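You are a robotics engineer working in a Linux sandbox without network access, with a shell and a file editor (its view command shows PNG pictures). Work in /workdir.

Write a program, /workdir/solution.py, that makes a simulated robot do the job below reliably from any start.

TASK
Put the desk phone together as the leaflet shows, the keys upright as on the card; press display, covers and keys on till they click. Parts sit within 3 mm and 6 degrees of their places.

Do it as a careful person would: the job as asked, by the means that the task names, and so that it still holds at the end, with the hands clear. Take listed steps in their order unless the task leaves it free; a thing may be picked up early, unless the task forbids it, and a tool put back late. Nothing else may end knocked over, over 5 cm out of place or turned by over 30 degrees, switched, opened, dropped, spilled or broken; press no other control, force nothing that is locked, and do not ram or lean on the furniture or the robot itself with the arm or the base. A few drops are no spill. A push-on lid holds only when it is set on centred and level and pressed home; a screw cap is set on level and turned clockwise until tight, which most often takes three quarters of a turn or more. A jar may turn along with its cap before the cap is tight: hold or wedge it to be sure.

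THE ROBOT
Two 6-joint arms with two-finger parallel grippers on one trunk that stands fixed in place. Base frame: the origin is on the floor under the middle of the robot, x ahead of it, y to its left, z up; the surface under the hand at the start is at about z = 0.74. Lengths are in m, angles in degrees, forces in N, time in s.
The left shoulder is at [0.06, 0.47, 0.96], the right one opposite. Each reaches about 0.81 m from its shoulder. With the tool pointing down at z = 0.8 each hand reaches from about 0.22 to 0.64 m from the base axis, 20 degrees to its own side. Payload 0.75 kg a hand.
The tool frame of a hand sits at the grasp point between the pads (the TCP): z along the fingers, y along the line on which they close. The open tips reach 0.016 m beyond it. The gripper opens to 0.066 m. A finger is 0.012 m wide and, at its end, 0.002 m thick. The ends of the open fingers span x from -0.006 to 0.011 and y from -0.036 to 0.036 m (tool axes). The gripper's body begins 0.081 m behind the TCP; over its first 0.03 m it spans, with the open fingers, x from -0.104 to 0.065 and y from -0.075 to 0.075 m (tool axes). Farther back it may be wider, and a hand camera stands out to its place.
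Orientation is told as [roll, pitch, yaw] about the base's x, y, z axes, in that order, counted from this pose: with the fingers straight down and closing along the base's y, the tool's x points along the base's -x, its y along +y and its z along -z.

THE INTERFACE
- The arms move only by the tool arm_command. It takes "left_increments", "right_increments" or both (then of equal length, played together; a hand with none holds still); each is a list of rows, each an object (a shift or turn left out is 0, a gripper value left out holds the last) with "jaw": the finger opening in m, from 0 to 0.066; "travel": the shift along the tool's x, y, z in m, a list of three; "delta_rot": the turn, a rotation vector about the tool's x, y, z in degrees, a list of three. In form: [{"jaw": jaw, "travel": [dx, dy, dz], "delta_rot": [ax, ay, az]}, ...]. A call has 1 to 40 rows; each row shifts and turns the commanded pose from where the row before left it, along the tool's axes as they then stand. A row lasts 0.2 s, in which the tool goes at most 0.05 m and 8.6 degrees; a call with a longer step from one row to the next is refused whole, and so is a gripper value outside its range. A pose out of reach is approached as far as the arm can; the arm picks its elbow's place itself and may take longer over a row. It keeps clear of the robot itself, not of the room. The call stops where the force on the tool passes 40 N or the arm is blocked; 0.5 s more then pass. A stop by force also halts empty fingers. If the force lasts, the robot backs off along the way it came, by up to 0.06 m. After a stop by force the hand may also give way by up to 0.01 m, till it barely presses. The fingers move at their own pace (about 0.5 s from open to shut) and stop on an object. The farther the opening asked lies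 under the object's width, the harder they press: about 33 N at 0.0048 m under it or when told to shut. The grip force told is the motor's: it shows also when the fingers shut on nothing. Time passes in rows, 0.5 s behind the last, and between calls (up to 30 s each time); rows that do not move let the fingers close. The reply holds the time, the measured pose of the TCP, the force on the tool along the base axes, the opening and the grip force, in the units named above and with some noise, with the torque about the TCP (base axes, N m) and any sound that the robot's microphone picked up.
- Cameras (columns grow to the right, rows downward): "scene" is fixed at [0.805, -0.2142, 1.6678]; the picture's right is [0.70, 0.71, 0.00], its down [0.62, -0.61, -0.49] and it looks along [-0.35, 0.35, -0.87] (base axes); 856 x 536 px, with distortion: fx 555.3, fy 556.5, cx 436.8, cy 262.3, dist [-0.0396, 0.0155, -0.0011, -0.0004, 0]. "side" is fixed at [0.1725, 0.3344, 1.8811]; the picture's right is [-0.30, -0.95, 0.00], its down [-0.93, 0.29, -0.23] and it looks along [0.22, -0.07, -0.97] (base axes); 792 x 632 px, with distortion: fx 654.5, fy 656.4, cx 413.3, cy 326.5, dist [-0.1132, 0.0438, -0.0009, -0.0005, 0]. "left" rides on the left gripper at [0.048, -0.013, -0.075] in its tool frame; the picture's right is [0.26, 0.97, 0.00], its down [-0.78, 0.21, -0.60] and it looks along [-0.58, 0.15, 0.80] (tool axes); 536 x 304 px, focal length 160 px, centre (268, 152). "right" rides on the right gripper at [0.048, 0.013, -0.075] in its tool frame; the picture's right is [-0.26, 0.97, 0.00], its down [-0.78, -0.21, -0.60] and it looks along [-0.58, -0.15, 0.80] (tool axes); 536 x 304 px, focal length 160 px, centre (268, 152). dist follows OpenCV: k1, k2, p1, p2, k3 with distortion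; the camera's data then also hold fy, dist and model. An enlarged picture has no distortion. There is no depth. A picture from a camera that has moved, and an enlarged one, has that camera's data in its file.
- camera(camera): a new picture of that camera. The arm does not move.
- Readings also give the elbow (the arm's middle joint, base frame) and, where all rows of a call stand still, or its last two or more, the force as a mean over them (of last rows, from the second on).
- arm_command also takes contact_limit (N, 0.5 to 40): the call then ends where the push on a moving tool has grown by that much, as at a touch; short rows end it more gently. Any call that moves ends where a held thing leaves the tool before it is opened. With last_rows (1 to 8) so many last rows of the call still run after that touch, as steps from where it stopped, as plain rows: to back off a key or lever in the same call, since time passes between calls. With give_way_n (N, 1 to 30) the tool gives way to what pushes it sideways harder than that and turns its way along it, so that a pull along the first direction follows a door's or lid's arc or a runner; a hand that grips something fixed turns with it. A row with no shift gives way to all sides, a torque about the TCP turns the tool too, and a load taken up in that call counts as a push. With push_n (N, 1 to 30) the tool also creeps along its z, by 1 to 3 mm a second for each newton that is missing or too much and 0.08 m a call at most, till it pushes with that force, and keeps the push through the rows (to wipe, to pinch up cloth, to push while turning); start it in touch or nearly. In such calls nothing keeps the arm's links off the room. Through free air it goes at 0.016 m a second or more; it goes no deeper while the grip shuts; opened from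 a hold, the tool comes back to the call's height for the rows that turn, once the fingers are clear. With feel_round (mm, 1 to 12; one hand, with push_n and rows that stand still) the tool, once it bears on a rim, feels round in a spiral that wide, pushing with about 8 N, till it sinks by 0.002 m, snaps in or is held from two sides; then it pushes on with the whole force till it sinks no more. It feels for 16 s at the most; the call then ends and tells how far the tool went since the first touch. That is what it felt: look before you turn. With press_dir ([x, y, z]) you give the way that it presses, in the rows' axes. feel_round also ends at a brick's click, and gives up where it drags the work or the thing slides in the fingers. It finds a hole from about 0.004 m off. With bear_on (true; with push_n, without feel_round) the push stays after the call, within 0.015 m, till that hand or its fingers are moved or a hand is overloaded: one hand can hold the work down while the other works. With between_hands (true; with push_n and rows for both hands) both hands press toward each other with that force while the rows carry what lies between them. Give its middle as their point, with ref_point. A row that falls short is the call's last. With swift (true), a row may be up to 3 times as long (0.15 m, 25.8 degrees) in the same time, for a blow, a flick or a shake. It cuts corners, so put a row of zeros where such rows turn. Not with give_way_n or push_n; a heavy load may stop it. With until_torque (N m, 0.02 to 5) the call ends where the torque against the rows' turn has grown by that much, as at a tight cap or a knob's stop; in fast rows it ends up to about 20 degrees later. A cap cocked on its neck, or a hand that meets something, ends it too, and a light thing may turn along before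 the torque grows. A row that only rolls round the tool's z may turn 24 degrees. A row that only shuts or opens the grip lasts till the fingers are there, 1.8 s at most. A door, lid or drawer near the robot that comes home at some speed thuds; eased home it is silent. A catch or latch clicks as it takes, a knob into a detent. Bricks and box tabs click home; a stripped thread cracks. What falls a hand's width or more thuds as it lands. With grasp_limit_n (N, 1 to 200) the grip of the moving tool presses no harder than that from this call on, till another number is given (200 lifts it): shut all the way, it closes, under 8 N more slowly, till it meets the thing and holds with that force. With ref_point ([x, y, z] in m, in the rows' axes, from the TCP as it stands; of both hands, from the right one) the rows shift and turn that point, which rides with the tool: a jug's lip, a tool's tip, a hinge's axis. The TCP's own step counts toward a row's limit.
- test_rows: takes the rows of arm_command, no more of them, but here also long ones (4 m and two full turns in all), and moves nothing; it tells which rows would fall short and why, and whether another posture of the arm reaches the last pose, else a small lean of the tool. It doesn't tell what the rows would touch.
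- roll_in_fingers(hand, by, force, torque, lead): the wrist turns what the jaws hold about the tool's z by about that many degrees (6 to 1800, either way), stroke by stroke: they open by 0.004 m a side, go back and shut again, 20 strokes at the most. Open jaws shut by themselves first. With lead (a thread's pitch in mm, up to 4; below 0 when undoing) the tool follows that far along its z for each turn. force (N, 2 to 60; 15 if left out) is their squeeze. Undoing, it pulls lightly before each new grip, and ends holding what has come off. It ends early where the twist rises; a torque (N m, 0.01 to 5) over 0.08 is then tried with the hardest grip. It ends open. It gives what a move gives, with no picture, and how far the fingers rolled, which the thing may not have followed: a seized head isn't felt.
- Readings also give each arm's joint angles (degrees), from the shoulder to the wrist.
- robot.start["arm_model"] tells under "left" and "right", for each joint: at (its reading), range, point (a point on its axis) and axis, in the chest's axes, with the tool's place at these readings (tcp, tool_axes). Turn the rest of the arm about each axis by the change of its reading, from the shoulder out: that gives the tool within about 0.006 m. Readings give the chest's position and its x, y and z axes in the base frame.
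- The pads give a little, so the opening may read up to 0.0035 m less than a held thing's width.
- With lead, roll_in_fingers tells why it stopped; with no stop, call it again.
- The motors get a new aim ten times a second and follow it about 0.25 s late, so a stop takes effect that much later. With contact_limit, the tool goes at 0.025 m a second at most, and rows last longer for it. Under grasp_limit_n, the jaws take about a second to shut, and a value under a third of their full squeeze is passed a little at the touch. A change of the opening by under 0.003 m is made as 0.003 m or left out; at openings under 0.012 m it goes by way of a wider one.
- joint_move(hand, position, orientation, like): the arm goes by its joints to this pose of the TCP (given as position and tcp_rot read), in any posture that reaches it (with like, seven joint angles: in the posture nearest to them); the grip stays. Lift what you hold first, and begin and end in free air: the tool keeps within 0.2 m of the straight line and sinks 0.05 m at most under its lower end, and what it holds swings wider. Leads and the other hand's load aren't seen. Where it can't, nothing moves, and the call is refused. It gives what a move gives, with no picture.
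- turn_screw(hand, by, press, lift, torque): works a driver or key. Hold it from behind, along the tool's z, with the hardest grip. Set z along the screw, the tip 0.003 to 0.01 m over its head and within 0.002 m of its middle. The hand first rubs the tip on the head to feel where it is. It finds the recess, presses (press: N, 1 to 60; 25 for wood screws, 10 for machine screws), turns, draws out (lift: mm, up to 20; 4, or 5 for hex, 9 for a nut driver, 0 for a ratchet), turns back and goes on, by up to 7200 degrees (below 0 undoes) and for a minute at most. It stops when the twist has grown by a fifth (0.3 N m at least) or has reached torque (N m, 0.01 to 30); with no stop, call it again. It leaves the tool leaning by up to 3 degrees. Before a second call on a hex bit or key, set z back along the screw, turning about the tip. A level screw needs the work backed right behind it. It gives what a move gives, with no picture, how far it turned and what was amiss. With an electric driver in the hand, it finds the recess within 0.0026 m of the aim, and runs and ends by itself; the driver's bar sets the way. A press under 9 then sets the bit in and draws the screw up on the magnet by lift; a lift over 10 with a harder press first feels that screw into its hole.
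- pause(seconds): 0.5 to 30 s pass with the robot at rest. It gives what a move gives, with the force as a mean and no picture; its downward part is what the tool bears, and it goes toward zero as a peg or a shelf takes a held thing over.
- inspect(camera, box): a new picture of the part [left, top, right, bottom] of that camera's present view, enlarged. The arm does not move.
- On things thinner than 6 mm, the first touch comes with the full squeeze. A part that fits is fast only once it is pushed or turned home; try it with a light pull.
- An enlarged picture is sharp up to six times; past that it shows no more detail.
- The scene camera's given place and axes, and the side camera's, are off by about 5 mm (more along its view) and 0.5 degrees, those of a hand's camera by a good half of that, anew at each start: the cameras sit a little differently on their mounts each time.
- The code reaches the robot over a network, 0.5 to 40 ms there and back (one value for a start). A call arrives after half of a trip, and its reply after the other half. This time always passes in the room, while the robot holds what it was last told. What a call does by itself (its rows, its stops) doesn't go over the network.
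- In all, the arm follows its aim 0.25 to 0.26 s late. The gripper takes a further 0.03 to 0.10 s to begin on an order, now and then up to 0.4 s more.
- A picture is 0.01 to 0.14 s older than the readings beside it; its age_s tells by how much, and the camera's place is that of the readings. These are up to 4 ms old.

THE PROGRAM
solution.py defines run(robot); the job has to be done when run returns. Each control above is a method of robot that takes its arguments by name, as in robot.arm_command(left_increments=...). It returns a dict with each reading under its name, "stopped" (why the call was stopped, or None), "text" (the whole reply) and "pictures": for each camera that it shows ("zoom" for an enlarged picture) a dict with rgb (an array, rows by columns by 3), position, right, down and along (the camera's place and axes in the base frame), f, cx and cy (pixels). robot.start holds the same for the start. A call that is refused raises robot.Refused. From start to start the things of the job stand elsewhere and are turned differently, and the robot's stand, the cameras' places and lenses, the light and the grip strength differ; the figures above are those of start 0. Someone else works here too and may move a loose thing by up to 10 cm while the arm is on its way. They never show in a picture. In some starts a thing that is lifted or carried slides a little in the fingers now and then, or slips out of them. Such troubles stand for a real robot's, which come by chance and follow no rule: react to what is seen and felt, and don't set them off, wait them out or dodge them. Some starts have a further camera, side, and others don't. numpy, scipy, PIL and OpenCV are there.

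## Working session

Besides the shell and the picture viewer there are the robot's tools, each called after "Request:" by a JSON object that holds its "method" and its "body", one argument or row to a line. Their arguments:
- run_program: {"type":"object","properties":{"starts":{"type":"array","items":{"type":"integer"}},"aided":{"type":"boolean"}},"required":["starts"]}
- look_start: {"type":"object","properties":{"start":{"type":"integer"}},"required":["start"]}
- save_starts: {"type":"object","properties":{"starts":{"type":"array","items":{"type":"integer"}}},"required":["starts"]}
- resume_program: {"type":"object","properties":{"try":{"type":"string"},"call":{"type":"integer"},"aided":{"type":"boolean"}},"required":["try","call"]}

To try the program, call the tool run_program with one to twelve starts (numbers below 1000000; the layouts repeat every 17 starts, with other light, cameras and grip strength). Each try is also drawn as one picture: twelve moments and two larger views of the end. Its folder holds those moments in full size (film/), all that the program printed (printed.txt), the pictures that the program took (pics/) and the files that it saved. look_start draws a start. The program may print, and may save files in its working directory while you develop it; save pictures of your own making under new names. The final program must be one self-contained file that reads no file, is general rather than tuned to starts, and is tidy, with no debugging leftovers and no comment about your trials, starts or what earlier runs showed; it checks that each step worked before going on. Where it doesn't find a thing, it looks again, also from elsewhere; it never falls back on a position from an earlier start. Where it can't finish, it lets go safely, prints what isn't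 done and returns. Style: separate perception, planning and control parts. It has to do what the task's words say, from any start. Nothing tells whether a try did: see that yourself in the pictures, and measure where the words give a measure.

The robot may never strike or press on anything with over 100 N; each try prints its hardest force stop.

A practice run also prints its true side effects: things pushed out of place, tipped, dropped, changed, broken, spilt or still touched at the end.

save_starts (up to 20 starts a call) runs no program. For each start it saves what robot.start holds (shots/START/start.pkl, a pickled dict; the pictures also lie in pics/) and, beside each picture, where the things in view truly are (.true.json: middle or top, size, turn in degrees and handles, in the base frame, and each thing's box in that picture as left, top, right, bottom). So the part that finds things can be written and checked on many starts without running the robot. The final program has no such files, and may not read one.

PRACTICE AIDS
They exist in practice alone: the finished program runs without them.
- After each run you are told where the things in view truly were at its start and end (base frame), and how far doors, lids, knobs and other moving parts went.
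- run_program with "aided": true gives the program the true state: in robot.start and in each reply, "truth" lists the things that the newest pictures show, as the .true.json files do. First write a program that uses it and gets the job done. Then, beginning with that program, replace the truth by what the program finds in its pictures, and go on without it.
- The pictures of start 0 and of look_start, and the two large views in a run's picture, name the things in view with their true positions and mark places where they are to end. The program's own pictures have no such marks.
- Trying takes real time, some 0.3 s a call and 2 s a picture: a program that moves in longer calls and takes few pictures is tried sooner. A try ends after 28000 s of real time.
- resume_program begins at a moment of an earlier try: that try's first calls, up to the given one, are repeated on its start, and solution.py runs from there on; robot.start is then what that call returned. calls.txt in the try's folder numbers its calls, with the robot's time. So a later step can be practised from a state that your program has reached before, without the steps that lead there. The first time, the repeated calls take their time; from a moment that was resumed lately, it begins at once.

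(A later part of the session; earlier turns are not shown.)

```bash
cd /workdir && wc -l src/* && grep -n "no way to take" src/* && cat src/h_*.py | head -420
```

```text
   169 src/a_geometry.py
   195 src/b_shapes.py
   198 src/c_parts.py
   324 src/d_fit.py
   154 src/e_hand.py
   105 src/f_detect.py
   214 src/g_control.py
   444 src/h_plan.py
   313 src/i_crew.py
   422 src/j_work.py
   113 src/k_run.py
  2651 total
src/k_run.py:51:                raise Trouble(f"there is no way to take the {thing.name}")


# ======================================================================================
# Planning
# ======================================================================================

@dataclass(eq=False)
class Thing:
    name: str
    kind: Kind
    frame: np.ndarray = None  # where it was last seen
    lost: bool = True
    fell: bool = False  # it may lie any way up, and on top of other things
    fitted: bool = False  # it is the tub, or sits in it

    @property
    def body(self):
        return self.kind.shape, self.frame

    @property
    def corners(self):
        return carry(self.frame, self.kind.shape.corners)

    def fall(self, frame):
        self.frame, self.lost, self.fell, self.fitted = frame, True, True, False


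@functools.cache
def gripper_points(opening):
    """Points on the fingers and the gripper's body, and the room that each should keep."""
    rows = [(x, side * (opening / 2 + y), 15.6 - up, 0.04 * up)
            for up in (0, 2, 4, 7, 10, 14, 19, 25, 32, 42, 54)
            for x in np.linspace(-0.8 - 0.364 * up, 8.9 + 0.194 * up, 3)
            for y in (0.1 * up, 1.5 + 0.458 * up) for side in (1, -1)]
    rows += [(x, side * (opening / 2 + y), -51, 3) for x in (-26, 29) for y in (6, 28) for side in (1, -1)]
    rows += [(x, y, -81, 4) for x in (-104, -60, 0, 65) for y in np.linspace(-75, 75, 9)]
    rows += [(x, y, -72, 3) for x in (40, 56) for y in (-24, 0, 24)]
    rows += [(x, y, -130, 4) for x in (-125, 60) for y in (-60, 0, 60)]
    table = np.array(rows)
    return table[:, :3], table[:, 3]


class Scene:
    """What is known of the table: the things on it, and the room that is free round them."""

    NEAR_LIMIT, SIDE_LIMITS = 180.0, (-520.0, 900.0)
    LEAFLET_SLOPE = 65 * DEG

    def __init__(self):
        self.things = {name: Thing(name, kind) for name, kind in PARTS.items()}
        self.tub, self.board = self.things["tub"], self.things["board"]
        self.tub.fitted = True
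        self.map, self.far_edge = None, ([0.0], [600.0])

    def use_map(self, table_map):
        self.map = table_map
        self.far_edge = (table_map.places[0, :, 1], table_map.far_edge())

    def bodies(self, without=None):
        return [thing.body for thing in self.things.values()
                if thing is not without and not (self.tub if thing.fitted else thing).lost]

    def phone(self):
        return [thing for thing in self.things.values() if thing.fitted]

    def phone_parts(self):
        """The shapes of the tub and of all that sits in it, with their poses in the tub."""
        return [(thing.kind.shape, np.eye(4) if thing is self.tub else inverse(self.tub.frame) @ thing.frame)
                for thing in self.phone()]

    def enter(self, thing, frame):
        """Notes where a thing has been seen. What sits on it goes along."""
        for rider in self.phone():
            if rider is not thing and thing in (self.tub, self.carrier(rider)):
                rider.frame = frame @ inverse(thing.frame) @ rider.frame
        thing.frame, thing.lost, thing.fell = frame, False, False

    def base(self, thing):
        """What a part sits on."""
        return self.board if thing.kind.name in ("key", "display") else self.tub

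    def place(self, thing):
        """A part's pose on what it sits on."""
        return inverse(self.base(thing).frame) @ thing.frame

    def carrier(self, thing):
        """What a fitted part is one body with: the board has some play in the tub."""
        return thing if thing is self.board else self.base(thing)

    def seats(self, thing):
        """The poses in which a part is home."""
        base = self.base(thing)
        return same_ways(thing.kind, base.frame @ pose(np.subtract(thing.kind.seat, base.kind.seat)))

    def clearance(self, points, bodies, enough=15.0):
        """How far each point is from the bodies, the table, the leaflet and the robot's stand."""
        x, y, z = points.T
        before_leaflet = np.interp(y, *self.far_edge) - x
        ramp = before_leaflet * np.sin(self.LEAFLET_SLOPE) + (z - TABLE) * np.cos(self.LEAFLET_SLOPE)
        distance = np.minimum.reduce([z - TABLE, ramp, x - self.NEAR_LIMIT, y - self.SIDE_LIMITS[0],
                                      self.SIDE_LIMITS[1] - y, np.full(len(x), enough)])
        for shape, frame in bodies:
            local = carry(inverse(frame), points)
            near = ((local > shape.low - enough) & (local < shape.high + enough)).all(1)
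            if near.any():
                distance[near] = np.minimum(distance[near], shape.distance(local[near]))
        return distance

    def hand_clearance(self, tool, opening, bodies):
        points, margins = gripper_points(round(opening))
        return (self.clearance(carry(tool, points), bodies) - margins).min()

    def free_room(self, thing):
        """For each cell of the map, how far it is from anything but that thing."""
        taken = self.map.blocked()
        for other in self.things.values():
            if other is not thing and (other is self.tub or not other.fitted):
                taken |= self.map.under(*other.body, 0)
        return cv2.distanceTransform((~taken).astype(np.uint8), cv2.DIST_L2, 5) * self.map.CELL


def same_ways(kind, frame):
    return [frame @ pose(turn=rot_z(2 * np.pi * i / kind.turns)) for i in range(kind.turns)]


@dataclass(eq=False)
class Grasp:
    tool: np.ndarray  # the tool's pose in the part's frame
    width: float
    span: float  # the least opening that goes round the part
    cost: float = 0.0

    @property
    def askew(self):
        return self.span > self.width


@functools.cache
def grasps_for(shape, grips, askew):
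    """The ways to hold a part, the fingers leaning within the gripped faces; best first.

    Fingers that stand askew to the faces, or short of their middle, reach farther, but only
    serve to fetch the part.
    """
    leans = (-55, -50, -43, -36, -28) if askew else (0, -10, 10, -20, 20, -28, 28, -36, 36, -43, -50)
    skews = (-40, -28, -15, 0, 15, 28, 40) if askew else (0,)
    grasps = []
    for grip, flip, lean, skew in itertools.product(grips, (0, 180), leans, skews):
        heading = rot_z((grip.facing + flip + skew) * DEG)
        turn = heading @ FINGERS_DOWN @ rot_y(lean * DEG)
        for short in {0, askew * grip.slack * max(1 - abs(skew) / 50, 0)}:
            tool = pose(grip.place - short * heading[:, 0] + turn @ (grip.overlap * UP - Fingers.TIP), turn)
            cost = grip.cost + (lean / 18) ** 2 + abs(skew) / 2 + 1.5 * short
            for span in np.arange(grip.width + 1, Arm.OPEN - 6, 1.5) if askew else (grip.width,):
                points, margins = gripper_points(round(span + 4))
                if (shape.distance(carry(tool, points)) - margins).min() > 0.5:
                    grasps.append(Grasp(tool, grip.width, span, cost))
                    break
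    return sorted(grasps, key=lambda grasp: grasp.cost)


@functools.cache
def grasps_all_round(shape):
    """The ways to hold a small part however it lies: by any two faces, and from any side."""
    grasps = []
    for solid, quarter, lean, overlap in itertools.product(shape.solids, QUARTER_TURNS, range(-45, 45, 9), (2, -1.5)):
        turn, width = quarter @ rot_y(lean * DEG), np.abs(quarter[:, 1]) @ (solid.high - solid.low)
        tool = pose((solid.low + solid.high) / 2 + turn @ (overlap * UP - Fingers.TIP), turn)
        points, margins = gripper_points(round(width + 4))
        if width < Arm.OPEN - 10 and (shape.distance(carry(tool, points)) - margins).min() > 0.5:
            grasps.append(Grasp(tool, width, width, 2 - overlap))
    return grasps


@functools.cache
def seat_grasps(name):
    """The grasps that have room at a part's seat, among the parts that are fitted before it."""
    kind = PARTS[name]
    earlier = [PARTS[other] for other in ("tub", *ORDER[:ORDER.index(name)])]

    def has_room(grasp):
        points, margins = gripper_points(round(grasp.span + 3))
        points = carry(grasp.tool, points) + kind.seat
        return all((other.shape.distance(points - other.seat) - margins).min() > -0.5 for other in earlier)

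    return [grasp for grasp in grasps_for(kind.shape, kind.grips, False) if has_room(grasp)]


@dataclass
class Plan:
    """A hand takes a part that lies at `start` by a grasp, and leaves it at `end`."""
    cost: float
    side: str = None
    grasp: Grasp = None
    start: np.ndarray = None
    end: np.ndarray = None
    home: bool = False


class Planner:
    """Chooses grasps, places to set things down, places to look from and ways through the air."""

    RELAY_COST, TURN_COST = 4.0, 30.0

    def __init__(self, scene, hands):
        self.scene, self.hands = scene, hands

    def reach_cost(self, side, tool, seated):
        """How near the arm's limits a pose is. At a seat it needs some room to press."""
        room = self.hands[side].room(tool) / DEG - (3.2 if seated else 0)
        return np.where(room > 0.3, 40 / (np.abs(room) + 2.5), np.inf)

    def pose_cost(self, side, thing, grasp, frame, seated):
        """How awkward it is to hold a part at a pose, and to open the fingers there."""
        tool = frame @ grasp.tool
        cost = self.reach_cost(side, tool, seated)
        if cost == np.inf:
            return np.inf
        opening = min(grasp.span + (3 if seated else 6), Arm.OPEN)
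        clear = self.scene.hand_clearance(tool, opening, self.scene.bodies(thing))
        steep = seated * max(np.arccos(min(-tool[2, 2], 1)) / DEG - 20, 0) / 2.2
        return cost + steep + 6 / (clear + 1.5) + (tool[2, 1] / 0.2) ** 2 if clear > -0.5 else np.inf

    def can_seat(self, side, load, seat):
        """Whether a part that may have slid in the fingers can still be brought to its seat."""
        tool = seat @ inverse(load.held)
        deeper = (carry(seat @ load.grasp.tool, Fingers.TIP) - carry(tool, Fingers.TIP))[2]
        clear = self.scene.hand_clearance(tool, load.grasp.span, self.scene.bodies(load.thing))
        note("    can seat: deeper %.1f clear %.1f" % (deeper, clear))  #D
        return self.hands[side].room(tool) > 0.5 * DEG and clear > (0.2 if deeper > 2.5 else -1.3)

    def best_way(self, side, thing, grasp, frames, seated=False):
        return min(((self.pose_cost(side, thing, grasp, frame, seated), frame) for frame in frames),
                   key=lambda pair: pair[0], default=(np.inf, None))

    def options(self, thing, frames, grasps=None, seated=False):
        """A plan for each hand and grasp that can hold a part at one of the poses; best first."""
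        found, grasps = [], grasps or grasps_for(thing.kind.shape, thing.kind.grips, False)
        for side, grasp in itertools.product(self.hands, grasps):
            cost, frame = self.best_way(side, thing, grasp, frames, seated)
            if cost < np.inf:
                found.append(Plan(cost + grasp.cost, side, grasp, frame, frame))
        return sorted(found, key=lambda plan: plan.cost)

    def direct(self, thing, frame, endings):
        """The best plan that takes a part from a pose straight to its seat."""
        best = Plan(np.inf)
        for ending in endings:
            if ending.cost + 1 < best.cost:
                more, start = self.best_way(ending.side, thing, ending.grasp, same_ways(thing.kind, frame))
                if ending.cost + more < best.cost:
                    best = replace(ending, cost=ending.cost + more, start=start, home=True)
        return best

    def spots(self, thing, sides, count, face=np.eye(4)):
        """Poses in which a part could lie clear of all else, within easy reach of the given arms."""
        table_map, shape = self.scene.map, thing.kind.shape
        places, room = table_map.places[..., :2], self.scene.free_room(thing)
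        reach = np.max([norm(places - self.hands[side].kinematics.shoulder[:2]) for side in sides], 0)
        worth = (np.minimum(room - shape.high[:2].min(), 40) - 0.3 * np.maximum(reach - 530, 0)
                 - 0.02 * norm(places - thing.frame[:2, 3]) - 0.4 * np.maximum(300 - places[..., 0], 0))
        worth[room < shape.high[:2].min() + 6] = -np.inf
        frames = []
        while count and worth.max() > -np.inf:
            spot, count = places[np.unravel_index(worth.argmax(), worth.shape)], count - 1
            worth[norm(places - spot) < 60] = -np.inf
            turned = [flat_pose(*spot, TABLE, yaw * 30 * DEG) @ face
                      for yaw in range(12 if turns_to_go(face) else 12 // thing.kind.turns)]
            frames += [frame for frame in turned if room[table_map.under(shape, frame, 0)].min() > 6]
        return frames

    def plan(self, thing):
        """Takes a part to its seat, or else to a spot from which it can be taken there."""
        best = Plan(np.inf) if turns_to_go(thing.frame) else self.onward(thing)
        return self.righting(thing) if best.side is None and thing.kind.tumbles else best

    def onward(self, thing):
        """The same for a part that is upright."""
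        endings = self.options(thing, self.scene.seats(thing), seated=True)
        best = self.direct(thing, thing.frame, endings)
        if not endings or best.cost < endings[0].cost + self.RELAY_COST + 6:
            return best
        ways = same_ways(thing.kind, thing.frame)
        starts = self.options(thing, ways)
        if not starts or starts[0].cost > 16:
            starts += self.options(thing, ways, grasps_for(thing.kind.shape, thing.kind.grips, True))
            starts.sort(key=lambda plan: plan.cost)
        for side in self.hands:
            mine = [start for start in starts if start.side == side][:4]
            for end in self.spots(thing, {side, endings[0].side}, 7) if mine else ():
                onward = self.direct(thing, end, endings[:8]).cost + self.RELAY_COST
                for start in mine:
                    if onward + start.cost < best.cost:
                        more, way = self.best_way(side, thing, start.grasp, same_ways(thing.kind, end))
                        if onward + start.cost + more < best.cost:
                            best = replace(start, cost=onward + start.cost + more, end=way)
        return best

    def righting(self, thing):
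        """Takes a part that has tumbled to a clear spot, and turns it as far toward upright as may be."""
        shape, best = thing.kind.shape, Plan(np.inf)
        grasps = grasps_all_round(shape)
        faces = [raised(shape.resting(shape.turned(turn)), -TABLE) for turn in thing.kind.faces]
        standing = [(face, [grasp for grasp in grasps if self.scene.hand_clearance(
            shifted(face, (400, 0, TABLE)) @ grasp.tool, grasp.span + 6, ()) > 1]) for face in faces]
        starts = self.options(thing, same_ways(thing.kind, thing.frame), grasps)
        for face, fitting in standing:
            stage, mine = turns_to_go(face), [start for start in starts if start.grasp in fitting][:6]
            if not mine or self.TURN_COST * stage >= best.cost:
                continue
            turning = [grasp for other, good in standing if turns_to_go(other) < stage
                       for grasp in good if grasp in fitting]
            for end in self.spots(thing, [mine[0].side], 6, face):
                cost, start = min(((start.cost + self.pose_cost(start.side, thing, start.grasp, end, False), start)
                                   for start in mine), key=lambda pair: pair[0])
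                cost += self.TURN_COST * stage
                if stage and cost < best.cost:
                    cost += min((plan.cost for plan in self.options(thing, [end], turning)), default=np.inf)
                if cost < best.cost:
                    best = replace(start, cost=cost, end=end)
        return best

    def seat_costs(self, tub):
        """How awkward to reach the seats that are still empty would be, with the tub at a pose."""
        costs = []
        for thing in self.scene.things.values():
            if not thing.fitted:
                grasps = seat_grasps(thing.name)
                tools = tub @ pose(thing.kind.seat) @ np.array([grasp.tool for grasp in grasps])
                reach = np.min([self.reach_cost(side, tools, True) for side in self.hands], 0)
                costs.append(min((reach + [grasp.cost for grasp in grasps]).min(), 40))
        return np.array(costs)

    def tub_shift(self):
        """A plan to slide the tub a little, if some of its seats are hard to reach where it stands."""
        tub, costs = self.scene.tub, self.seat_costs(self.scene.tub.frame)
        if costs.max() < 9:
            return None
        room, ends = self.scene.free_room(tub), []
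        for x, y, yaw in itertools.product(range(-36, 37, 12), range(-36, 37, 12), (0, -10, 10, -20, 20)):
            way = [shifted(tub.frame, (share * x, share * y, 0)) @ pose(turn=rot_z(share * yaw * DEG))
                   for share in (1, 0.5)]
            if np.hypot(x, y) < 39 and all(room[self.scene.map.under(TUB, frame, 0)].min() > 3 for frame in way):
                after = self.seat_costs(way[0])
                ends.append((after.max() + after.mean() + np.hypot(x, y) / 40 + abs(yaw) / 24, way[0]))
        starts = self.options(tub, [tub.frame])
        for cost, end in sorted(ends, key=lambda pair: pair[0]):
            for start in starts if cost < costs.max() + costs.mean() - 1.5 else ():
                if self.reach_cost(start.side, end @ start.grasp.tool, False) < 6:
                    return replace(start, end=end)
        return None

    def resting_place(self, side, thing, grasp):
        """A pose on the table at which a hand can leave the part that it holds, if there is one."""
        frames = [way for frame in self.spots(thing, [side], 6) for way in same_ways(thing.kind, frame)]
        cost, frame = self.best_way(side, thing, grasp, frames)
        return frame if cost < np.inf else None

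    def opening(self, thing, grasp, frame, least):
        """The widest useful opening of the fingers round a part at a pose."""
        bodies = [*self.scene.bodies(thing), (thing.kind.shape, frame)]
        openings = {play: min(grasp.span + 2 * play, Arm.OPEN) for play in (9, 7, 5, 4, 3, 2, least) if play >= least}
        room = {play: self.scene.hand_clearance(frame @ grasp.tool, wide, bodies) for play, wide in openings.items()}
        no_worse = room[least] - 0.1 if thing.kind.shape.lies_flat(frame) else np.inf
        return openings[next((play for play in openings if room[play] > min(1 + play / 4, no_worse)), least)]

    def pressing(self, point, working):
        """An arm, and a pose of its tool with the fingertips on a point."""
        choices = []
        for side, lean, yaw in itertools.product(self.hands, (0, -15, -28, -40), (0, -25, 25)):
            hand = self.hands[side]
            x, y, _ = point - hand.kinematics.shoulder
            turn = rot_z(np.arctan2(y, x) + yaw * DEG) @ FINGERS_DOWN @ rot_y(lean * DEG)
            tool = pose(point - turn @ Fingers.CORNER, turn)
            awkward = 40 * DEG / max(hand.room(tool), 1e-3) + (lean / 18) ** 2 + abs(yaw) / 50 + 2 * (side != working)
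            choices.append((awkward, side, tool))
        return min(choices, key=lambda choice: choice[0])[1:]

    def viewpoint(self, target, distance, sides, swerve=0.0):
        """An arm, and a pose of its tool, that show a target from as nearly above as may be."""
        for slant, side in itertools.product(np.array([10, 22, 34, 45, 55]) * DEG, sides):
            hand = self.hands[side]
            back = rot_z(swerve) @ unit((hand.kinematics.shoulder - target) * (1, 1, 0))
            for lean, facing in ((slant, back), (-slant, back), (slant, np.array([-1.0, 0, 0]))):
                tool = hand.aimed(target + distance * (np.sin(lean) * back + np.cos(lean) * UP), target, facing)
                if hand.room(tool) > 6 * DEG and self.scene.hand_clearance(tool, Arm.OPEN, self.scene.bodies()) > 9:
                    return side, tool
        return None, None

    def side_view(self, target, distance, bearing, sides):
        """An arm, and a pose of its tool, that show a target aslant from a given side."""
        for slant, side, turn in itertools.product((40, 30, 18, 5), sides, (0, 50, -50, 100, -100, 180)):
            hand = self.hands[side]
            eye = target + distance * (rot_z(bearing) @ rot_y(slant * DEG))[:, 2]
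            tool = hand.aimed(eye, target, rot_z(turn * DEG) @ unit((hand.kinematics.shoulder - target) * (1, 1, 0)))
            if hand.room(tool) > 6 * DEG and self.scene.hand_clearance(tool, Arm.OPEN, self.scene.bodies()) > 9:
                return side, tool
        return self.viewpoint(target, distance, sides, 0.6 * np.sin(bearing))

    def outlook(self, side, blank, thing, held, seat):
        """A pose over a seat from which the phone shows well past the carried part."""
        hand, shape = self.hands[side], thing.kind.shape
        phone = [part.body for part in self.scene.phone()]
        view, best = blank.behind(shape, blank.tool @ held), (-np.inf, raised(seat, 50) @ inverse(held))
        asides = [(0, 0, 0)] + [rot_z(turn * 45 * DEG)[:, 0] * far for turn in range(8) for far in (60, 120)]
        for aside, height in itertools.product(asides, (50, 90)):
            tool = shifted(seat, aside + height * UP) @ inverse(held)
            load = carry(tool @ held, shape.corners)
            clear = min(self.scene.hand_clearance(tool, 40, ()), self.scene.clearance(load, ()).min())
            if hand.room(tool) < 2 * DEG or clear < 8:
                continue
            view.camera = tool @ hand.mount
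            points, along, weight, *_ = visible_edges(view, phone)
            slopes = pixel_slopes(view, points, across_edges(view, points, along)[2], seat[:3, 3])
            doubt = np.linalg.inv((slopes.T * weight / 6) @ slopes + np.linalg.inv(spread(3, (0.4, 0.4, 2))))
            worth = -np.sqrt(doubt[0, 0] + doubt[1, 1] + 80**2 * doubt[5, 5]) - 0.002 * (norm(np.array(aside)) + height)
            best = max(best, (worth, tool), key=lambda pair: pair[0])
        return best[1]

    def route(self, side, start, goal, opening, load=None):
```

```bash
cd /workdir && cat > /tmp/tail.py <<'E'
import glob,cv2,numpy as np,os,sys
rows=[]
for d in sys.argv[1:]:
    fs=sorted(glob.glob(f'runs/{d}/pics/*.png'),key=lambda f:int(os.path.basename(f).split('_')[0]))[-12:]
    ims=[]
    for f in fs[::2]:
        im=cv2.resize(cv2.imread(f),(536,304),interpolation=cv2.INTER_AREA)
        cv2.putText(im,d[-3:]+' '+os.path.basename(f),(2,16),0,0.6,(0,255,255),2); ims.append(im)
    rows+= [np.hstack(ims[:3]),np.hstack(ims[3:6])]
cv2.imwrite('view/tail.jpg',np.vstack(rows),[1,88])
E
python3 /tmp/tail.py 056_start233 056_start250
```

```text
(no output)
```

View /workdir/view/tail.jpg

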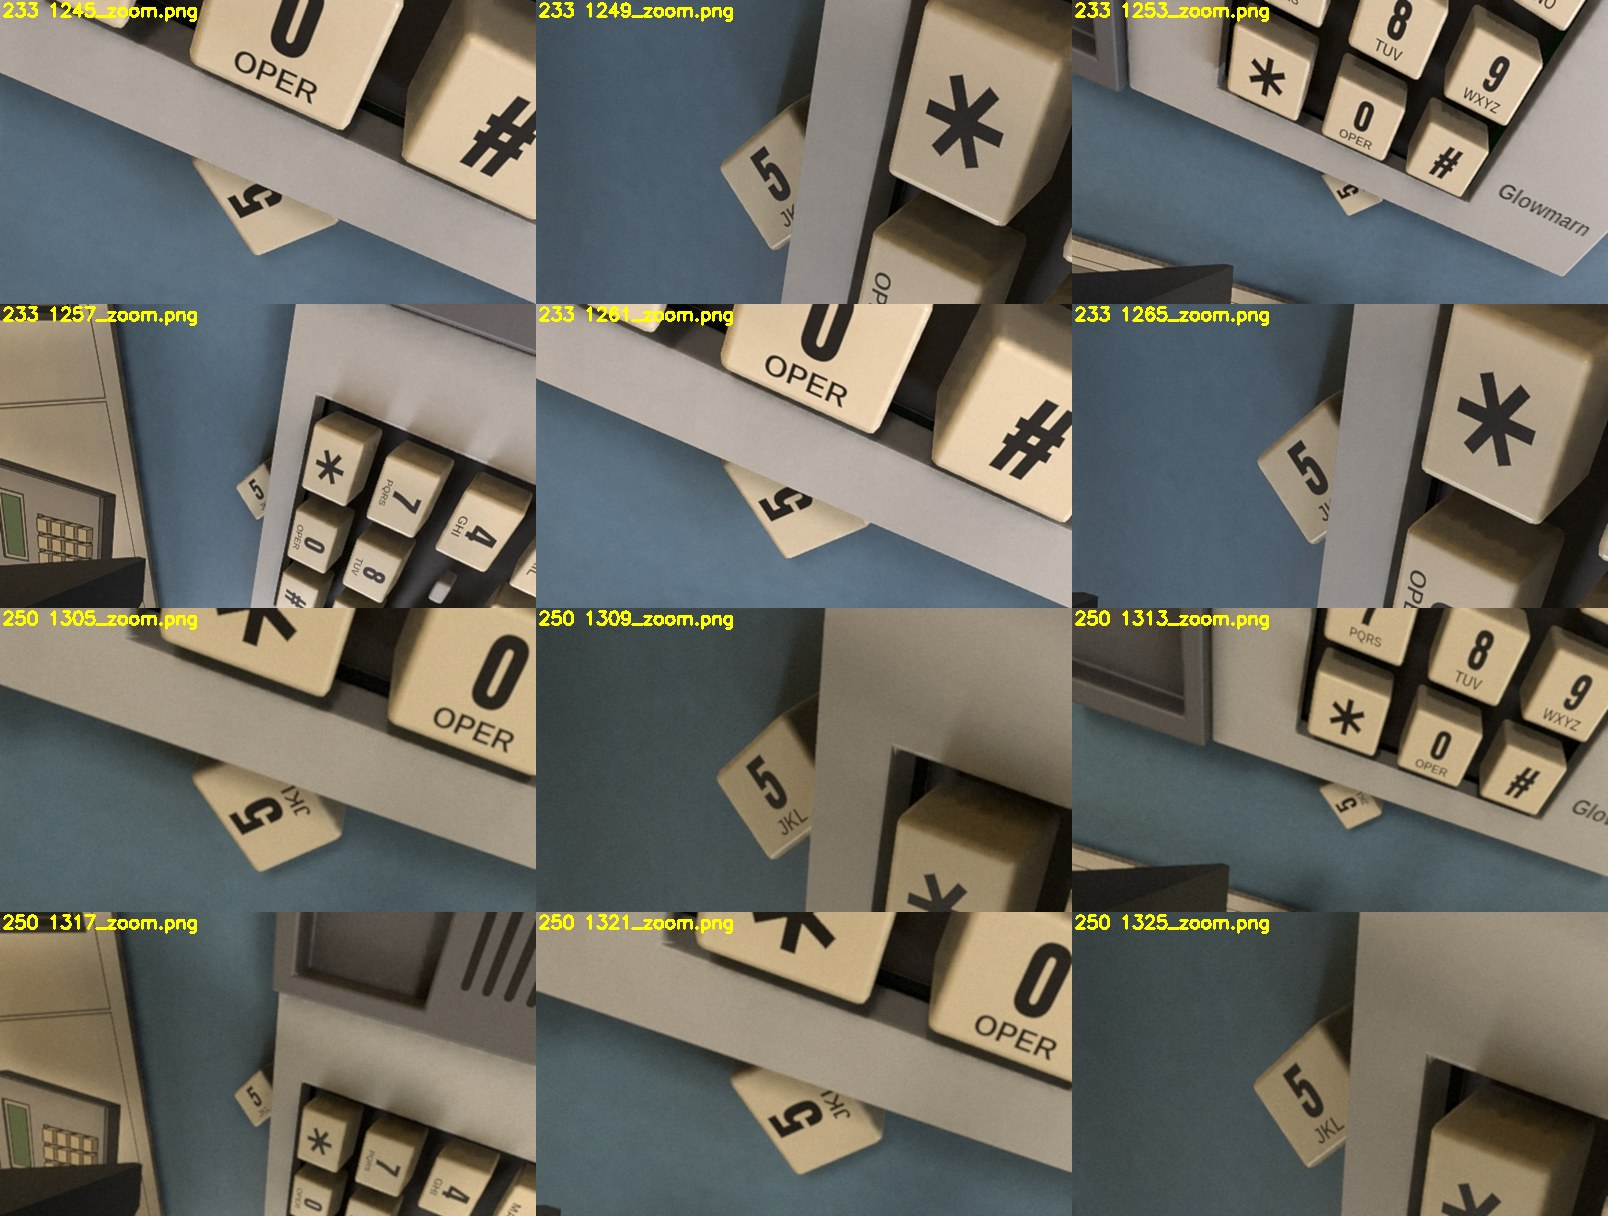

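```bash
cd /workdir && cat src/k_run.py; sed -n 420,444p src/h_plan.py; cat src/j_work.py
```

```text
class Job:
    """Goes through the leaflet's steps, and looks the table over whenever one goes wrong."""

    TRIES = 12  # for each part
    MISHAPS = (Trouble, ValueError, ArithmeticError)  # a useless picture can also upset the arithmetic

    def __init__(self, robot):
        self.crew = Crew(robot)
        self.scene, self.planner = self.crew.scene, self.crew.planner
        self.surveyor, self.fitter = Surveyor(self.crew), Fitter(self.crew)

    def prepare(self):
        self.crew.start()
        self.surveyor.calibrate()
        self.surveyor.find(self.scene.things.values())
        checkpoint("survey", self.crew)  #D

    def look_for(self, thing):
        if thing.fell:
            self.surveyor.recover(thing)
        self.surveyor.find([thing])
        if thing.lost and thing.frame is not None and not thing.fitted:
            self.surveyor.recover(thing)
        if thing.lost:
            raise Trouble(f"the {thing.name} is not to be found")

    def make_ready(self):
        """Sees to it that the hands are empty, that nothing is loose, and that the tub is within easy reach."""
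        self.look_for(self.scene.tub)
        if self.crew.load:
            self.fitter.put_away()
        self.fitter.press_loose_parts()
        shift = self.planner.tub_shift()
        if shift:
            self.fitter.slide_tub(shift)
            self.look_for(self.scene.tub)

    def install(self, thing):
        """Takes a part to its seat, by way of other spots if it has to be gripped anew."""
        covered = [self.scene.things[name] for name in thing.kind.shuts_in]
        for _ in range(7):
            self.look_for(thing)
            hides_them = covered and not thing.kind.shape.lies_flat(thing.frame)
            for part in () if hides_them else covered:
                self.fitter.check_again(part)
            plan = self.planner.plan(thing)
            if plan.side is None:
                thing.fall(thing.frame)
                raise Trouble(f"there is no way to take the {thing.name}")
            note("PLAN", thing.name, plan.side, "home" if plan.home else plan.end[:2, 3], "cost %.1f" % plan.cost, describe(plan))  #D
            load = self.fitter.pick(thing, plan)
            if load and not plan.home:
                self.fitter.set_down(plan.end)
            elif load and hides_them:
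                self.fitter.put_away()
            elif load:
                self.fitter.insert(thing, inverse(self.scene.base(thing).frame) @ plan.end)
            if thing.fitted:
                return
        raise Trouble(f"the {thing.name} did not get to its place")

    def missing(self):
        return [self.scene.things[name] for name in ORDER if not self.scene.things[name].fitted]

    def assemble(self):
        """Fits all parts in order; only a key that gives trouble waits for the other keys."""
        setbacks = collections.Counter()
        while missing := self.missing():
            keys = list(itertools.takewhile(lambda part: part.kind.name == "key", missing))
            thing = min(keys, key=lambda key: setbacks[key] // 2, default=missing[0])
            if setbacks[thing] >= self.TRIES:
                raise Trouble(f"the {thing.name} could not be fitted")
            try:
                self.make_ready()
                self.install(thing)
                checkpoint(thing.name, self.crew)  #D
            except self.MISHAPS as trouble:
                note("TROUBLE", trouble, "" if isinstance(trouble, Trouble) else "BUG " + __import__("traceback").format_exc())  #D
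                checkpoint("trouble%d" % setbacks.total(), self.crew)  #D
                print(f"Setback with the {thing.name}: {trouble}")
                setbacks[thing] += 1

    def finish(self):
        """Leaves the hands empty and clear of the table, and tells what is done."""
        for _ in range(3):
            with contextlib.suppress(*self.MISHAPS):
                if self.crew.load:
                    self.fitter.put_away()
                self.fitter.press_loose_parts()
            with contextlib.suppress(*self.MISHAPS):
                if not self.crew.load:
                    self.crew.park()
        missing, loose = self.missing(), self.fitter.count_loose()
        if missing:
            print("Not fitted:", ", ".join(thing.name for thing in missing))
        if loose:
            print("Parts that have popped loose and are not pressed home again:", loose)
        if not missing and not loose:
            print("The phone is put together.")


def run(robot):
    robot = Rec(robot)  #D
    job = Job(robot)
    try:
        job.prepare()
        job.assemble()
    except Job.MISHAPS as trouble:
        print("Giving up:", trouble)
    job.finish()
    summary(job)  #D
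    def route(self, side, start, goal, opening, load=None):
        """Joint angles along a clear way: straight up, across as low as is safe, straight down."""
        hand, bodies = self.hands[side], self.scene.bodies(load and load.thing)
        points, margins = gripper_points(round(opening))
        if load:
            more = carry(load.held, load.thing.kind.shape.points[::7])
            points, margins = np.vstack([points, more]), np.r_[margins, np.zeros(len(more))]
        best = (-np.inf, None)
        for height, inward in ((55, 0), (75, 0), (55, 1), (110, 0), (90, 1), (160, 1)):
            a, b = (raised(tool, max(TABLE + height - carry(tool, points)[:, 2].min(), 0)) for tool in (start, goal))
            stops = [hand.joints(a), hand.joints(b)]
            if inward:
                via = hand.joints(pose(hand.kinematics.shoulder + (400, 0, max(a[2, 3], b[2, 3]) - 960), FINGERS_DOWN))
                via[[0, 5]] = np.mean(stops, 0)[[0, 5]]
                stops.insert(1, via)
            across = [q for ends in zip(stops, stops[1:]) for q in hand.swing(*ends)]
            least = [(self.scene.clearance(carry(hand.tool(q), points), bodies) - margins).min()
                     for q in (stops[0], *across)]
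            spare = min(least) - min(least[0], least[-1], 10) + 2
            path = [*(hand.line(start, a, 30) if a[2, 3] > start[2, 3] + 1 else ()), *across,
                    *(hand.line(b, goal, 25) if b[2, 3] > goal[2, 3] + 1 else ())]
            best = max(best, (spare, path), key=lambda pair: pair[0])
            if spare > 0:
                break
        return best[1]


class Handler:
    """Takes parts up and sets them down, guided by the working hand's camera."""

    SQUEEZE = 6.0

    def __init__(self, crew):
        self.crew, self.scene, self.planner = crew, crew.scene, crew.planner

    def see_lying(self, thing, frame, doubt):
        """Where a part truly lies that is expected at a pose."""
        kind = thing.kind
        view = self.crew.arm.look(carry(frame, kind.shape.corners), 3 * doubt + 2)
        turn = min(doubt, 100 / kind.size)
        prior = spread((doubt, doubt, 1.3), (0.4, 0.4, turn) if kind.shape.lies_flat(frame) else turn)
        pivot, others = carry(frame, kind.shape.middle), self.scene.bodies(thing)
        fit = locate([view], [(kind.shape, frame)], pivot, prior, others)
        shown("lying " + thing.name, view, [(kind.shape, fit.motion @ frame)], round(fit.support, 2), off(fit.motion @ frame, frame))  #D
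        frame = fit.motion @ frame
        thing.lost = fit.support < Surveyor.ENOUGH - 0.05
        check = not thing.lost and doubt > 2 and not turns_to_go(frame)
        if check and kind.name == "key":
            name, upright = read_key(view, frame)
            thing.lost = name != thing.name if name else fit.support < Surveyor.ENOUGH + 0.05
            frame = upright if name else frame
        elif check and kind.turns == 1:
            reverse = frame @ pose(turn=rot_z(np.pi))
            rival = refine([view], [(kind.shape, reverse)], pivot, prior, others)
            note("    reverse", round(rival.support, 2))  #D
            frame = rival.motion @ reverse if rival.support > fit.support + 0.015 else frame
        if thing.lost:
            raise Trouble(f"the {thing.name} is not where it was")
        return frame

    def see_held(self, view, doubt):
        """Finds how the load sits in the fingers; a long slide has to show clearly. Tells if it was found."""
        self.crew.check_grip()
        load, tool = self.crew.load, view.tool
        shape = load.thing.kind.shape
        snug, slid = (locate([view], [(shape, tool @ load.held)], carry(tool, Fingers.TIP),
                             spread((slide, 0.5, slide), (0.8, 2 * slide, 0.8), tool)) for slide in (1, doubt))
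        fit = slid if slid.support > snug.support + 0.1 or snug.support < Surveyor.ENOUGH else snug
        held = inverse(tool) @ fit.motion @ tool @ load.held
        shown("held " + load.thing.name, view, [(shape, tool @ held)], round(fit.support, 2), off(held, load.held))  #D
        if fit.support >= Surveyor.ENOUGH:
            load.held = held
        return fit.support >= Surveyor.ENOUGH

    def look_at_load(self):
        corners = carry(self.crew.load_pose(), self.crew.load.thing.kind.shape.corners)
        return any(self.see_held(self.crew.arm.look(corners, 4 + 2 * doubt), doubt) for doubt in (4, 8))

    def take(self, thing, plan):
        """Grips a part. Returns no load if it lies so differently that a new plan is due."""
        arm, grasp = self.crew.use(plan.side), plan.grasp
        over = carry(plan.start, thing.kind.shape.corners)[:, 2].max() - carry(plan.start @ grasp.tool, Fingers.TIP)[2]
        opening = self.planner.opening(thing, grasp, plan.start, 3)
        self.crew.travel(backed_off(plan.start @ grasp.tool, max(over + 28, 42)))
        frame = self.see_lying(thing, plan.start, 4)
        self.scene.enter(thing, thing.kind.shape.settled(frame @ inverse(plan.start) @ thing.frame))
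        distance, angle = gap_between(frame, plan.start)
        if distance > 8 or angle > 15 * DEG:
            return None
        arm.move(backed_off(frame @ grasp.tool, over + 8), 15, opening)
        target = self.see_lying(thing, frame, 1.5) @ grasp.tool
        self.close_in(target)
        error = step_from(inverse(arm.tool()) @ target, Fingers.TIP)
        gap = arm.grip(grasp.width - self.SQUEEZE)
        note("grip", thing.name, "open", opening, error[:3], error[3:] / DEG, "gap %.1f" % gap)  #D
        if not grasp.width - 4 < gap < grasp.span + 2:
            self.let_go(opening)
            raise Trouble(f"the {thing.name} was not gripped")
        return Load(thing, grasp, motion_from(error * (1, 0, 1, 0, 1, 0), Fingers.TIP) @ inverse(grasp.tool))

    def close_in(self, target):
        """Brings the open fingers down to a pose. If they sink past it, they come again and aim higher."""
        arm, short = self.crew.arm, 0.0
        for too_deep in (1.5, 1.5, 1.5, 2, 2.5, 2.5):
            arm.move(backed_off(target, 3.5 + short), 8)
            arm.line_up(target, Fingers.TIP, 30, 0.9, 3)
            for above in (short, short / 2, 0):
                left = arm.lower(raised(target, above), Fingers.TIP) + above
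                if left < 1:
                    break
            if left > -too_deep:
                return
            note("    again %.1f" % left)  #D
            short = min(short / 2 - left, 7)
            arm.move(backed_off(target, 10.5 + short), 8)
        raise Trouble("the fingers keep sinking too deep")

    def pick(self, thing, plan):
        self.crew.load = self.take(thing, plan)
        if self.crew.load and not self.lift():
            self.let_go(self.planner.opening(thing, self.crew.load.present_grasp(), thing.frame, 1.5))
        return self.crew.load

    def lift(self):
        """Raises the load. If its seat comes along, the load has clicked in unheard, and is put back."""
        crew, thing = self.crew, self.crew.load.thing
        start, tool = crew.load_pose(), crew.arm.tool()
        seat = min(self.scene.seats(thing), key=lambda seat: gap_between(seat, start)[1])
        may_be_fast = thing.kind.clicks and gap_between(seat, start)[0] < 12
        for height in (10, max(22, thing.kind.entry + 10))[not may_be_fast:]:
            self.move_load(raised(start, height), 11)
            risen = (crew.load_pose() - start)[2, 3]
            if may_be_fast and risen > 5 and self.see_gap(seat) < 0.45 * risen:
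                crew.arm.move(tool, 6)
                crew.link.clicks += 1
                thing.frame, thing.fitted = seat, True
                return False
        return True

    def see_gap(self, seat):
        """How far at most the raised load is above its seat, which has either stayed or come along."""
        crew, scene, thing, frame = self.crew, self.scene, self.crew.load.thing, self.crew.load_pose()
        view = crew.past_load(crew.arm.look(carry(frame, thing.kind.shape.corners), 65))
        parts = [part for part in scene.phone() if scene.carrier(part) is scene.base(thing)]
        fits = [(locate([view], [(part.kind.shape, start @ inverse(seat) @ part.frame) for part in parts],
                        start[:3, 3], spread(2.5, 2)), start) for start in (seat, frame)]
        credible = max(0.5, *(fit.support - 0.06 for fit, _ in fits))
        note("  LIFT", off(frame, seat), [(round(f.support, 2), off(frame, f.motion @ s)) for f, s in fits])  #D
        gaps = [(frame - fit.motion @ start)[2, 3] for fit, start in fits if fit.support > credible]
        return max(gaps, default=np.inf)

    def let_go(self, opening):
        arm = self.crew.arm
        arm.relax()
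        arm.grip(opening)
        self.crew.load = None
        arm.move(raised(arm.tool(), 35), 15)
        arm.jump(raised(arm.tool(), 10))  # keeps the motors' aim from drifting off the sum of the rows

    def carry_to(self, frame):
        self.crew.travel(frame @ inverse(self.crew.load.held))

    def move_load(self, frame, stride):
        self.crew.arm.move(frame @ inverse(self.crew.load.held), stride)
        self.crew.check_grip()

    def set_down(self, frame, blind=False):
        """Leaves the load on the table. One that is not seen in the fingers is looked for anew."""
        arm, load = self.crew.arm, self.crew.load
        self.carry_to(raised(frame, 20))
        seen = not blind and not load.grasp.askew and self.look_at_load()
        self.move_load(raised(frame, 3), 10)
        left = arm.lower(raised(frame, -2) @ inverse(load.held), load.held[:3, 3])
        note("set down", "left %.1f" % left, off(self.crew.load_pose(), frame))  #D
        if seen and left > 7:
            self.scene.map.block(load.thing.kind.shape, frame)
            self.move_load(raised(frame, 40), 10)
            raise Trouble(f"something lies where the {load.thing.name} was to be set down")
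        load.thing.frame = load.thing.kind.shape.resting(self.crew.load_pose())
        if not seen or turns_to_go(frame):
            load.thing.fall(load.thing.frame)
        self.let_go(self.planner.opening(load.thing, load.grasp, load.thing.frame, 3))

    def put_away(self):
        """Frees the hand by leaving its load on a clear spot; if that has twisted, as if it had not."""
        load = self.crew.load
        frame = self.planner.resting_place(self.crew.working, load.thing, load.present_grasp())
        twisted = frame is None
        if twisted:
            load.held = inverse(load.grasp.tool)
            frame = self.planner.resting_place(self.crew.working, load.thing, load.grasp)
        self.set_down(load.thing.frame if frame is None else frame, twisted)

    def slide_tub(self, plan):
        note("PLAN tub", plan.side, off(plan.end, plan.start), describe(plan))  #D
        tub = self.scene.tub
        load = self.take(tub, plan)
        if load:
            arm = self.crew.arm
            arm.move(plan.end @ inverse(levelled(tub.frame)) @ arm.tool(), 6)
            self.scene.enter(tub, plan.end)
            self.let_go(self.planner.opening(tub, plan.grasp, plan.end, 3))
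            tub.lost = True


class Fitter(Handler):
    """Brings parts to their seats in the phone and presses them home."""

    PLAY = spread((0.7, 0.7, 0.1), (0.05, 0.05, 0.4))  # of the board in the tub
    HARDEST_PUSH = 33.5

    def __init__(self, crew):
        super().__init__(crew)
        self.pops_seen_to = self.times_phone_lost = 0

    # ---- seeing ----

    def see_phone(self, view, thing, home, doubt, screens=(), enough=0.45):
        """Finds the phone near where it was thought to be. Returns a part's seat as it shows."""
        scene, view = self.scene, self.crew.past_load(view)
        pivot, phone = (scene.base(thing).frame @ home)[:3, 3], scene.phone()
        fit = locate_among_rivals(view, [part.body for part in phone], pivot, doubt, screens)
        shown("phone", view, [(p.kind.shape, fit.motion @ p.frame) for p in phone], round(fit.support, 2), int(fit.samples), step_text(fit.motion, pivot), screens=screens)  #D
        if fit.support < max(enough - 0.05 * self.times_phone_lost, 0.45):
            scene.tub.lost = True
            self.times_phone_lost += 1
            raise Trouble("the phone is not where it was")
        seen = {}
        for carrier in {scene.carrier(part) for part in phone}:
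            mine, others = ([(part.kind.shape, fit.motion @ part.frame) for part in phone
                             if (scene.carrier(part) is carrier) == own] for own in (True, False))
            own = refine([view], mine, pivot, self.PLAY, [*others, *screens], reaches=(5, 3))
            note("    group", carrier.name, round(own.support, 2), int(own.samples), step_text(own.motion, pivot))  #D
            seen[carrier] = own.motion @ fit.motion @ carrier.frame
        scene.enter(scene.tub, levelled(seen[scene.tub]))
        if scene.board in seen:
            seat = pose(scene.board.kind.seat)
            play = step_from(inverse(seen[scene.tub] @ seat) @ seen[scene.board], np.zeros(3))
            most = np.array([1.2, 1.2, 0, 0, 0, 0.8 * DEG])
            scene.enter(scene.board, scene.tub.frame @ seat @ motion_from(np.clip(play, -most, most), np.zeros(3)))
            note("    play", st(play))  #D
        return seen[scene.base(thing)] @ home

    def see_from_afar(self, home):
        """Finds the seat from where the load is clear of the phone, wherever that may have been put."""
        crew, thing = self.crew, self.crew.load.thing
        seat = self.scene.base(thing).frame @ home
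        if thing.kind.broad:
            crew.travel(self.planner.outlook(crew.working, crew.arm.blank_view(), thing, crew.load.held, seat))
        else:
            self.carry_to(raised(seat, TABLE + 54 - seat[2, 3]))
        if not self.look_at_load():
            raise Trouble(f"the {thing.name} does not show in the fingers")
        near = carry(seat, thing.kind.shape.corners)
        view = crew.arm.look(self.scene.tub.corners, 15) if thing.kind.broad else crew.arm.look(near, 65)
        seat = self.see_phone(view, thing, home, 4, enough=0.65)
        if not self.planner.can_seat(crew.working, crew.load, seat):
            raise Trouble(f"the {thing.name} can't be fitted as it is held")
        return seat

    def see_close(self, home, doubt):
        """Sees the load and its seat in one picture."""
        crew, thing = self.crew, self.crew.load.thing
        frames = self.scene.base(thing).frame @ home, crew.load_pose()
        view = crew.arm.look(np.vstack([carry(frame, thing.kind.shape.corners) for frame in frames]), 26)
        if not self.see_held(view, 3):
            self.look_at_load()
        return self.see_phone(view, thing, home, doubt)

    def height_over(self, seat):
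        """How far the load is above its seat, by its middle or, less strictly, by its highest corner."""
        kind = self.crew.load.thing.kind
        heights = (carry(self.crew.load_pose(), kind.shape.corners) - carry(seat, kind.shape.corners))[:, 2]
        return max(heights.mean(), heights.max() - 0.025 * kind.size)

    def is_down(self, seat, home, grace):
        """Whether the load has sunk into its seat, which it may have dragged along."""
        kind = self.crew.load.thing.kind

        def aside(seat):
            return not kind.broad and norm((self.crew.load_pose() - seat)[:2, 3]) > 4.5

        self.look_at_load()
        note("  sunk", off(self.crew.load_pose(), seat), "height %.1f" % self.height_over(seat), truly(self.crew.load.thing))  #D
        return self.height_over(seat) < kind.sunk + grace and not (aside(seat) and aside(self.see_close(home, 5)))

    def check_seat(self, view, thing, home, clicked=False):
        """Makes sure that a part lies in its seat. If it does not, notes where it is."""
        shape, seat = thing.kind.shape, self.see_phone(view, thing, home, 3, [thing.body])
        others = [other.body for other in self.scene.phone() if other is not thing]
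        for doubt in (1.5, 6):
            fit = locate([view], [(shape, seat)], carry(seat, shape.middle), spread(doubt, doubt), others)
            shown("SEAT " + thing.name, view, [(shape, fit.motion @ seat)], round(fit.support, 2), off(fit.motion @ seat, seat), truly(thing), screens=others)  #D
            if fit.support >= Surveyor.ENOUGH:
                break
        miss = step_from(inverse(seat) @ fit.motion @ seat, shape.middle)
        near = norm(miss[:2]) < 2.8 and miss[2] < 5.5 and norm(miss[3:]) < 5 * DEG
        if not clicked and not (fit.support >= Surveyor.ENOUGH and near):
            thing.fall(seat)
            raise Trouble(f"the {thing.name} is not in its seat")
        thing.frame = self.scene.base(thing).frame @ home

    def check_again(self, thing):
        """Makes sure that a part which only lies in its seat is still there."""
        view = self.crew.look_at(carry(thing.frame, thing.kind.shape.middle), 170, thing.corners, 35)
        if view:
            self.check_seat(view, thing, self.scene.place(thing))

    # ---- fitting ----

    def listen(self, kind):
        """A test for whether a part of that kind has clicked in from now on."""
        link, clicks = self.crew.link, self.crew.link.clicks
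        return lambda: kind.clicks and link.clicks > clicks

    def insert(self, thing, home):
        """Puts the load into its seat, which is given in the frame of what it sits on."""
        crew, kind, pops = self.crew, thing.kind, self.crew.link.pops
        clicked = self.listen(kind)
        self.bring_home(home, clicked)
        thing.frame, thing.fitted = self.scene.base(thing).frame @ home, clicked()
        self.let_go(self.planner.opening(thing, crew.load.present_grasp(), thing.frame, 1.5))
        crew.arm.move(raised(crew.arm.tool(), 25 + 0.5 * kind.size), jaw=Arm.OPEN, rest=1)
        self.check_seat(crew.arm.look(thing.corners, 35), thing, home, clicked() and crew.link.pops == pops)
        for _ in range(3):
            if kind.clicks and not clicked():
                self.press_with_fingertips(thing, clicked)
        if kind.clicks and not clicked():
            raise Trouble(f"the {thing.name} does not click in")
        thing.fitted = True

    def bring_home(self, home, clicked):
        """Gets the load down into its seat and presses it, if it is held near where that is done.

        If the first press brings no click, the load may be jammed, and it is set in once more.
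        Where a click will tell, the later attempts rely less on the height that is seen.
        """
        crew, load = self.crew, self.crew.load
        kind, presses = load.thing.kind, 0
        for attempt in range(5):
            seat = self.corner_in(home, attempt) if load.thing is self.scene.board else self.sink_in(home)
            grace = 0.7 * max(attempt - 1, 0) * kind.clicks
            crew.arm.relax()  # a click that came while a picture is taken would go unheard
            down = clicked() or self.is_down(seat, home, grace)
            if not down and self.height_over(seat) < kind.feels:
                note("  feel")  #D
                crew.arm.feel_round(4)
                crew.arm.relax()
                down = clicked() or self.is_down(seat, home, grace)
            if down and kind.clicks and norm(carry(inverse(load.held), Fingers.TIP)[:2] - kind.press_at) < 20:
                self.press(Fingers.TIP, clicked)
                presses += 1
            crew.arm.relax()
            if clicked() or (down and presses != 1) or not self.lift():
                return
        raise Trouble(f"the {load.thing.name} does not go in")

    def sink_in(self, home):
        """Lines the load up over its seat and lowers it as far as it goes. Returns the seat."""
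        arm, load = self.crew.arm, self.crew.load
        kind, seat = load.thing.kind, self.see_from_afar(home)
        beside = seat @ pose((kind.berth, 0, 0))
        if kind.broad:
            self.carry_to(raised(beside, TABLE + 50 - seat[2, 3]))
        self.move_load(raised(beside, kind.entry + 4), 8 if kind.broad else 12)
        note("  near", off(self.crew.load_pose(), seat))  #D
        if kind.berth:
            arm.lower(raised(beside, kind.entry + 3.5) @ inverse(load.held), load.held[:3, 3])
            note("  passed", off(self.crew.load_pose(), seat))  #D
        seat = self.see_close(home, 1.5)
        target, point = seat @ inverse(load.held), load.held[:3, 3]
        arm.line_up(raised(target, kind.entry), point, max(0.7 * kind.size, 25), 0.45, 6)
        note("  lined up", off(self.crew.load_pose(), seat))  #D
        arm.lower(raised(target, kind.entry - 3), point)
        height, before = (self.crew.load_pose() - seat)[2, 3], np.inf
        while height > 0.5 and before - height > 1.5:
            note("    down", off(self.crew.load_pose(), seat))  #D
            self.move_load(raised(seat, max(height - 5, -2)), 5)
            height, before = (self.crew.load_pose() - seat)[2, 3], height
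        return seat

    def corner_in(self, home, attempt):
        """Dips one corner of the load into the bay, slides it home there and lets the rest down."""
        crew, kind, seat = self.crew, self.crew.load.thing.kind, self.see_from_afar(home)
        half, hand = kind.shape.high[:2], crew.arm.hand

        def cornered(sign, back, depth, slant):
            turn = slant * 13 / (2 * half - 10) * sign
            dipped = turned_about(np.r_[sign * half, 0], (-turn[1], turn[0], 0))
            return seat @ shifted(dipped, np.r_[-sign * back, kind.entry - depth])

        signs = sorted(np.array([(1, 1), (1, -1), (-1, 1), (-1, -1)]),
                       key=lambda sign: -hand.room(cornered(sign, 0, 0, 1) @ inverse(crew.load.held)))
        sign = signs[attempt % 2]
        self.carry_to(cornered(sign, 10, -5, 1))
        for back, depth, slant in ((8, 7, 1), (2, 7, 1), (-3, 7, 1), (-4, 7.5, 0.55), (-4.5, 8, 0),
                                   (-2.5, kind.entry - 4, 0), (-2, kind.entry + 1, 0)):
            self.move_load(cornered(sign, back, depth, slant), 4)
            note("    corner", sign, back, depth, slant, carry(inverse(seat) @ crew.load_pose(), np.r_[sign * half, 0]) - np.r_[sign * half, 0], off(crew.load_pose(), cornered(sign, back, depth, slant)))  #D
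        return seat

    def press(self, point, clicked):
        """Bears down ever harder with a point of the tool till the part clicks."""
        arm = self.crew.arm
        for count in range(14):
            if clicked() or (count > 2 and arm.force()[2] > self.HARDEST_PUSH) or not arm.push(4.5, point):
                break
        note("  pushes", count, arm.force(), clicked())  #D

    def press_with_fingertips(self, thing, clicked):
        crew, kind, home = self.crew, thing.kind, self.scene.place(thing)
        spot = np.r_[kind.press_at, kind.shape.high[2] + kind.rest]
        planned = carry(thing.frame, spot)
        side, tool = self.planner.pressing(planned, crew.working)
        arm = crew.use(side)
        crew.travel(raised(tool, 35), rest=1)
        seat = self.see_phone(arm.look(thing.corners, 40), thing, home, 3, [thing.body])
        tool = shifted(tool, carry(seat, spot) - planned)
        arm.grip(0)
        arm.move(raised(tool, 5), 10)
        arm.line_up(tool, Fingers.CORNER, 20, 0.8, 3)
        arm.lower(raised(tool, -2), Fingers.CORNER)
        note("  fingertips", side, off(arm.tool(), tool))  #D
        self.press(Fingers.CORNER, clicked)
        arm.relax()
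        arm.move(raised(arm.tool(), 35), 12)
        thing.frame = self.scene.base(thing).frame @ home

    def count_loose(self):
        """How many of the fitted parts have popped loose and not clicked in again."""
        link = self.crew.link
        return max(sum(part.kind.clicks for part in self.scene.phone()) - link.clicks + link.pops, 0)

    def press_loose_parts(self):
        """After a pop, presses part after part till all are fast; a loose one can't be told by eye.

        The keypad cover comes first, since a finger that lets go of a key can pry at its rim.
        """
        things = self.scene.things
        names = dict.fromkeys(("keypad cover", *reversed(ORDER)))
        suspects = [things[name] for name in names if things[name].fitted and things[name].kind.clicks]
        for part in 2 * suspects if self.crew.link.pops > self.pops_seen_to else ():
            if self.count_loose():
                top = things["handset"] if part.name == "cradle cover" and things["handset"].fitted else part
                note("LOOSE", self.count_loose(), "press", top.name)  #D
                self.press_with_fingertips(top, self.listen(part.kind))
        self.pops_seen_to = self.crew.link.pops
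```

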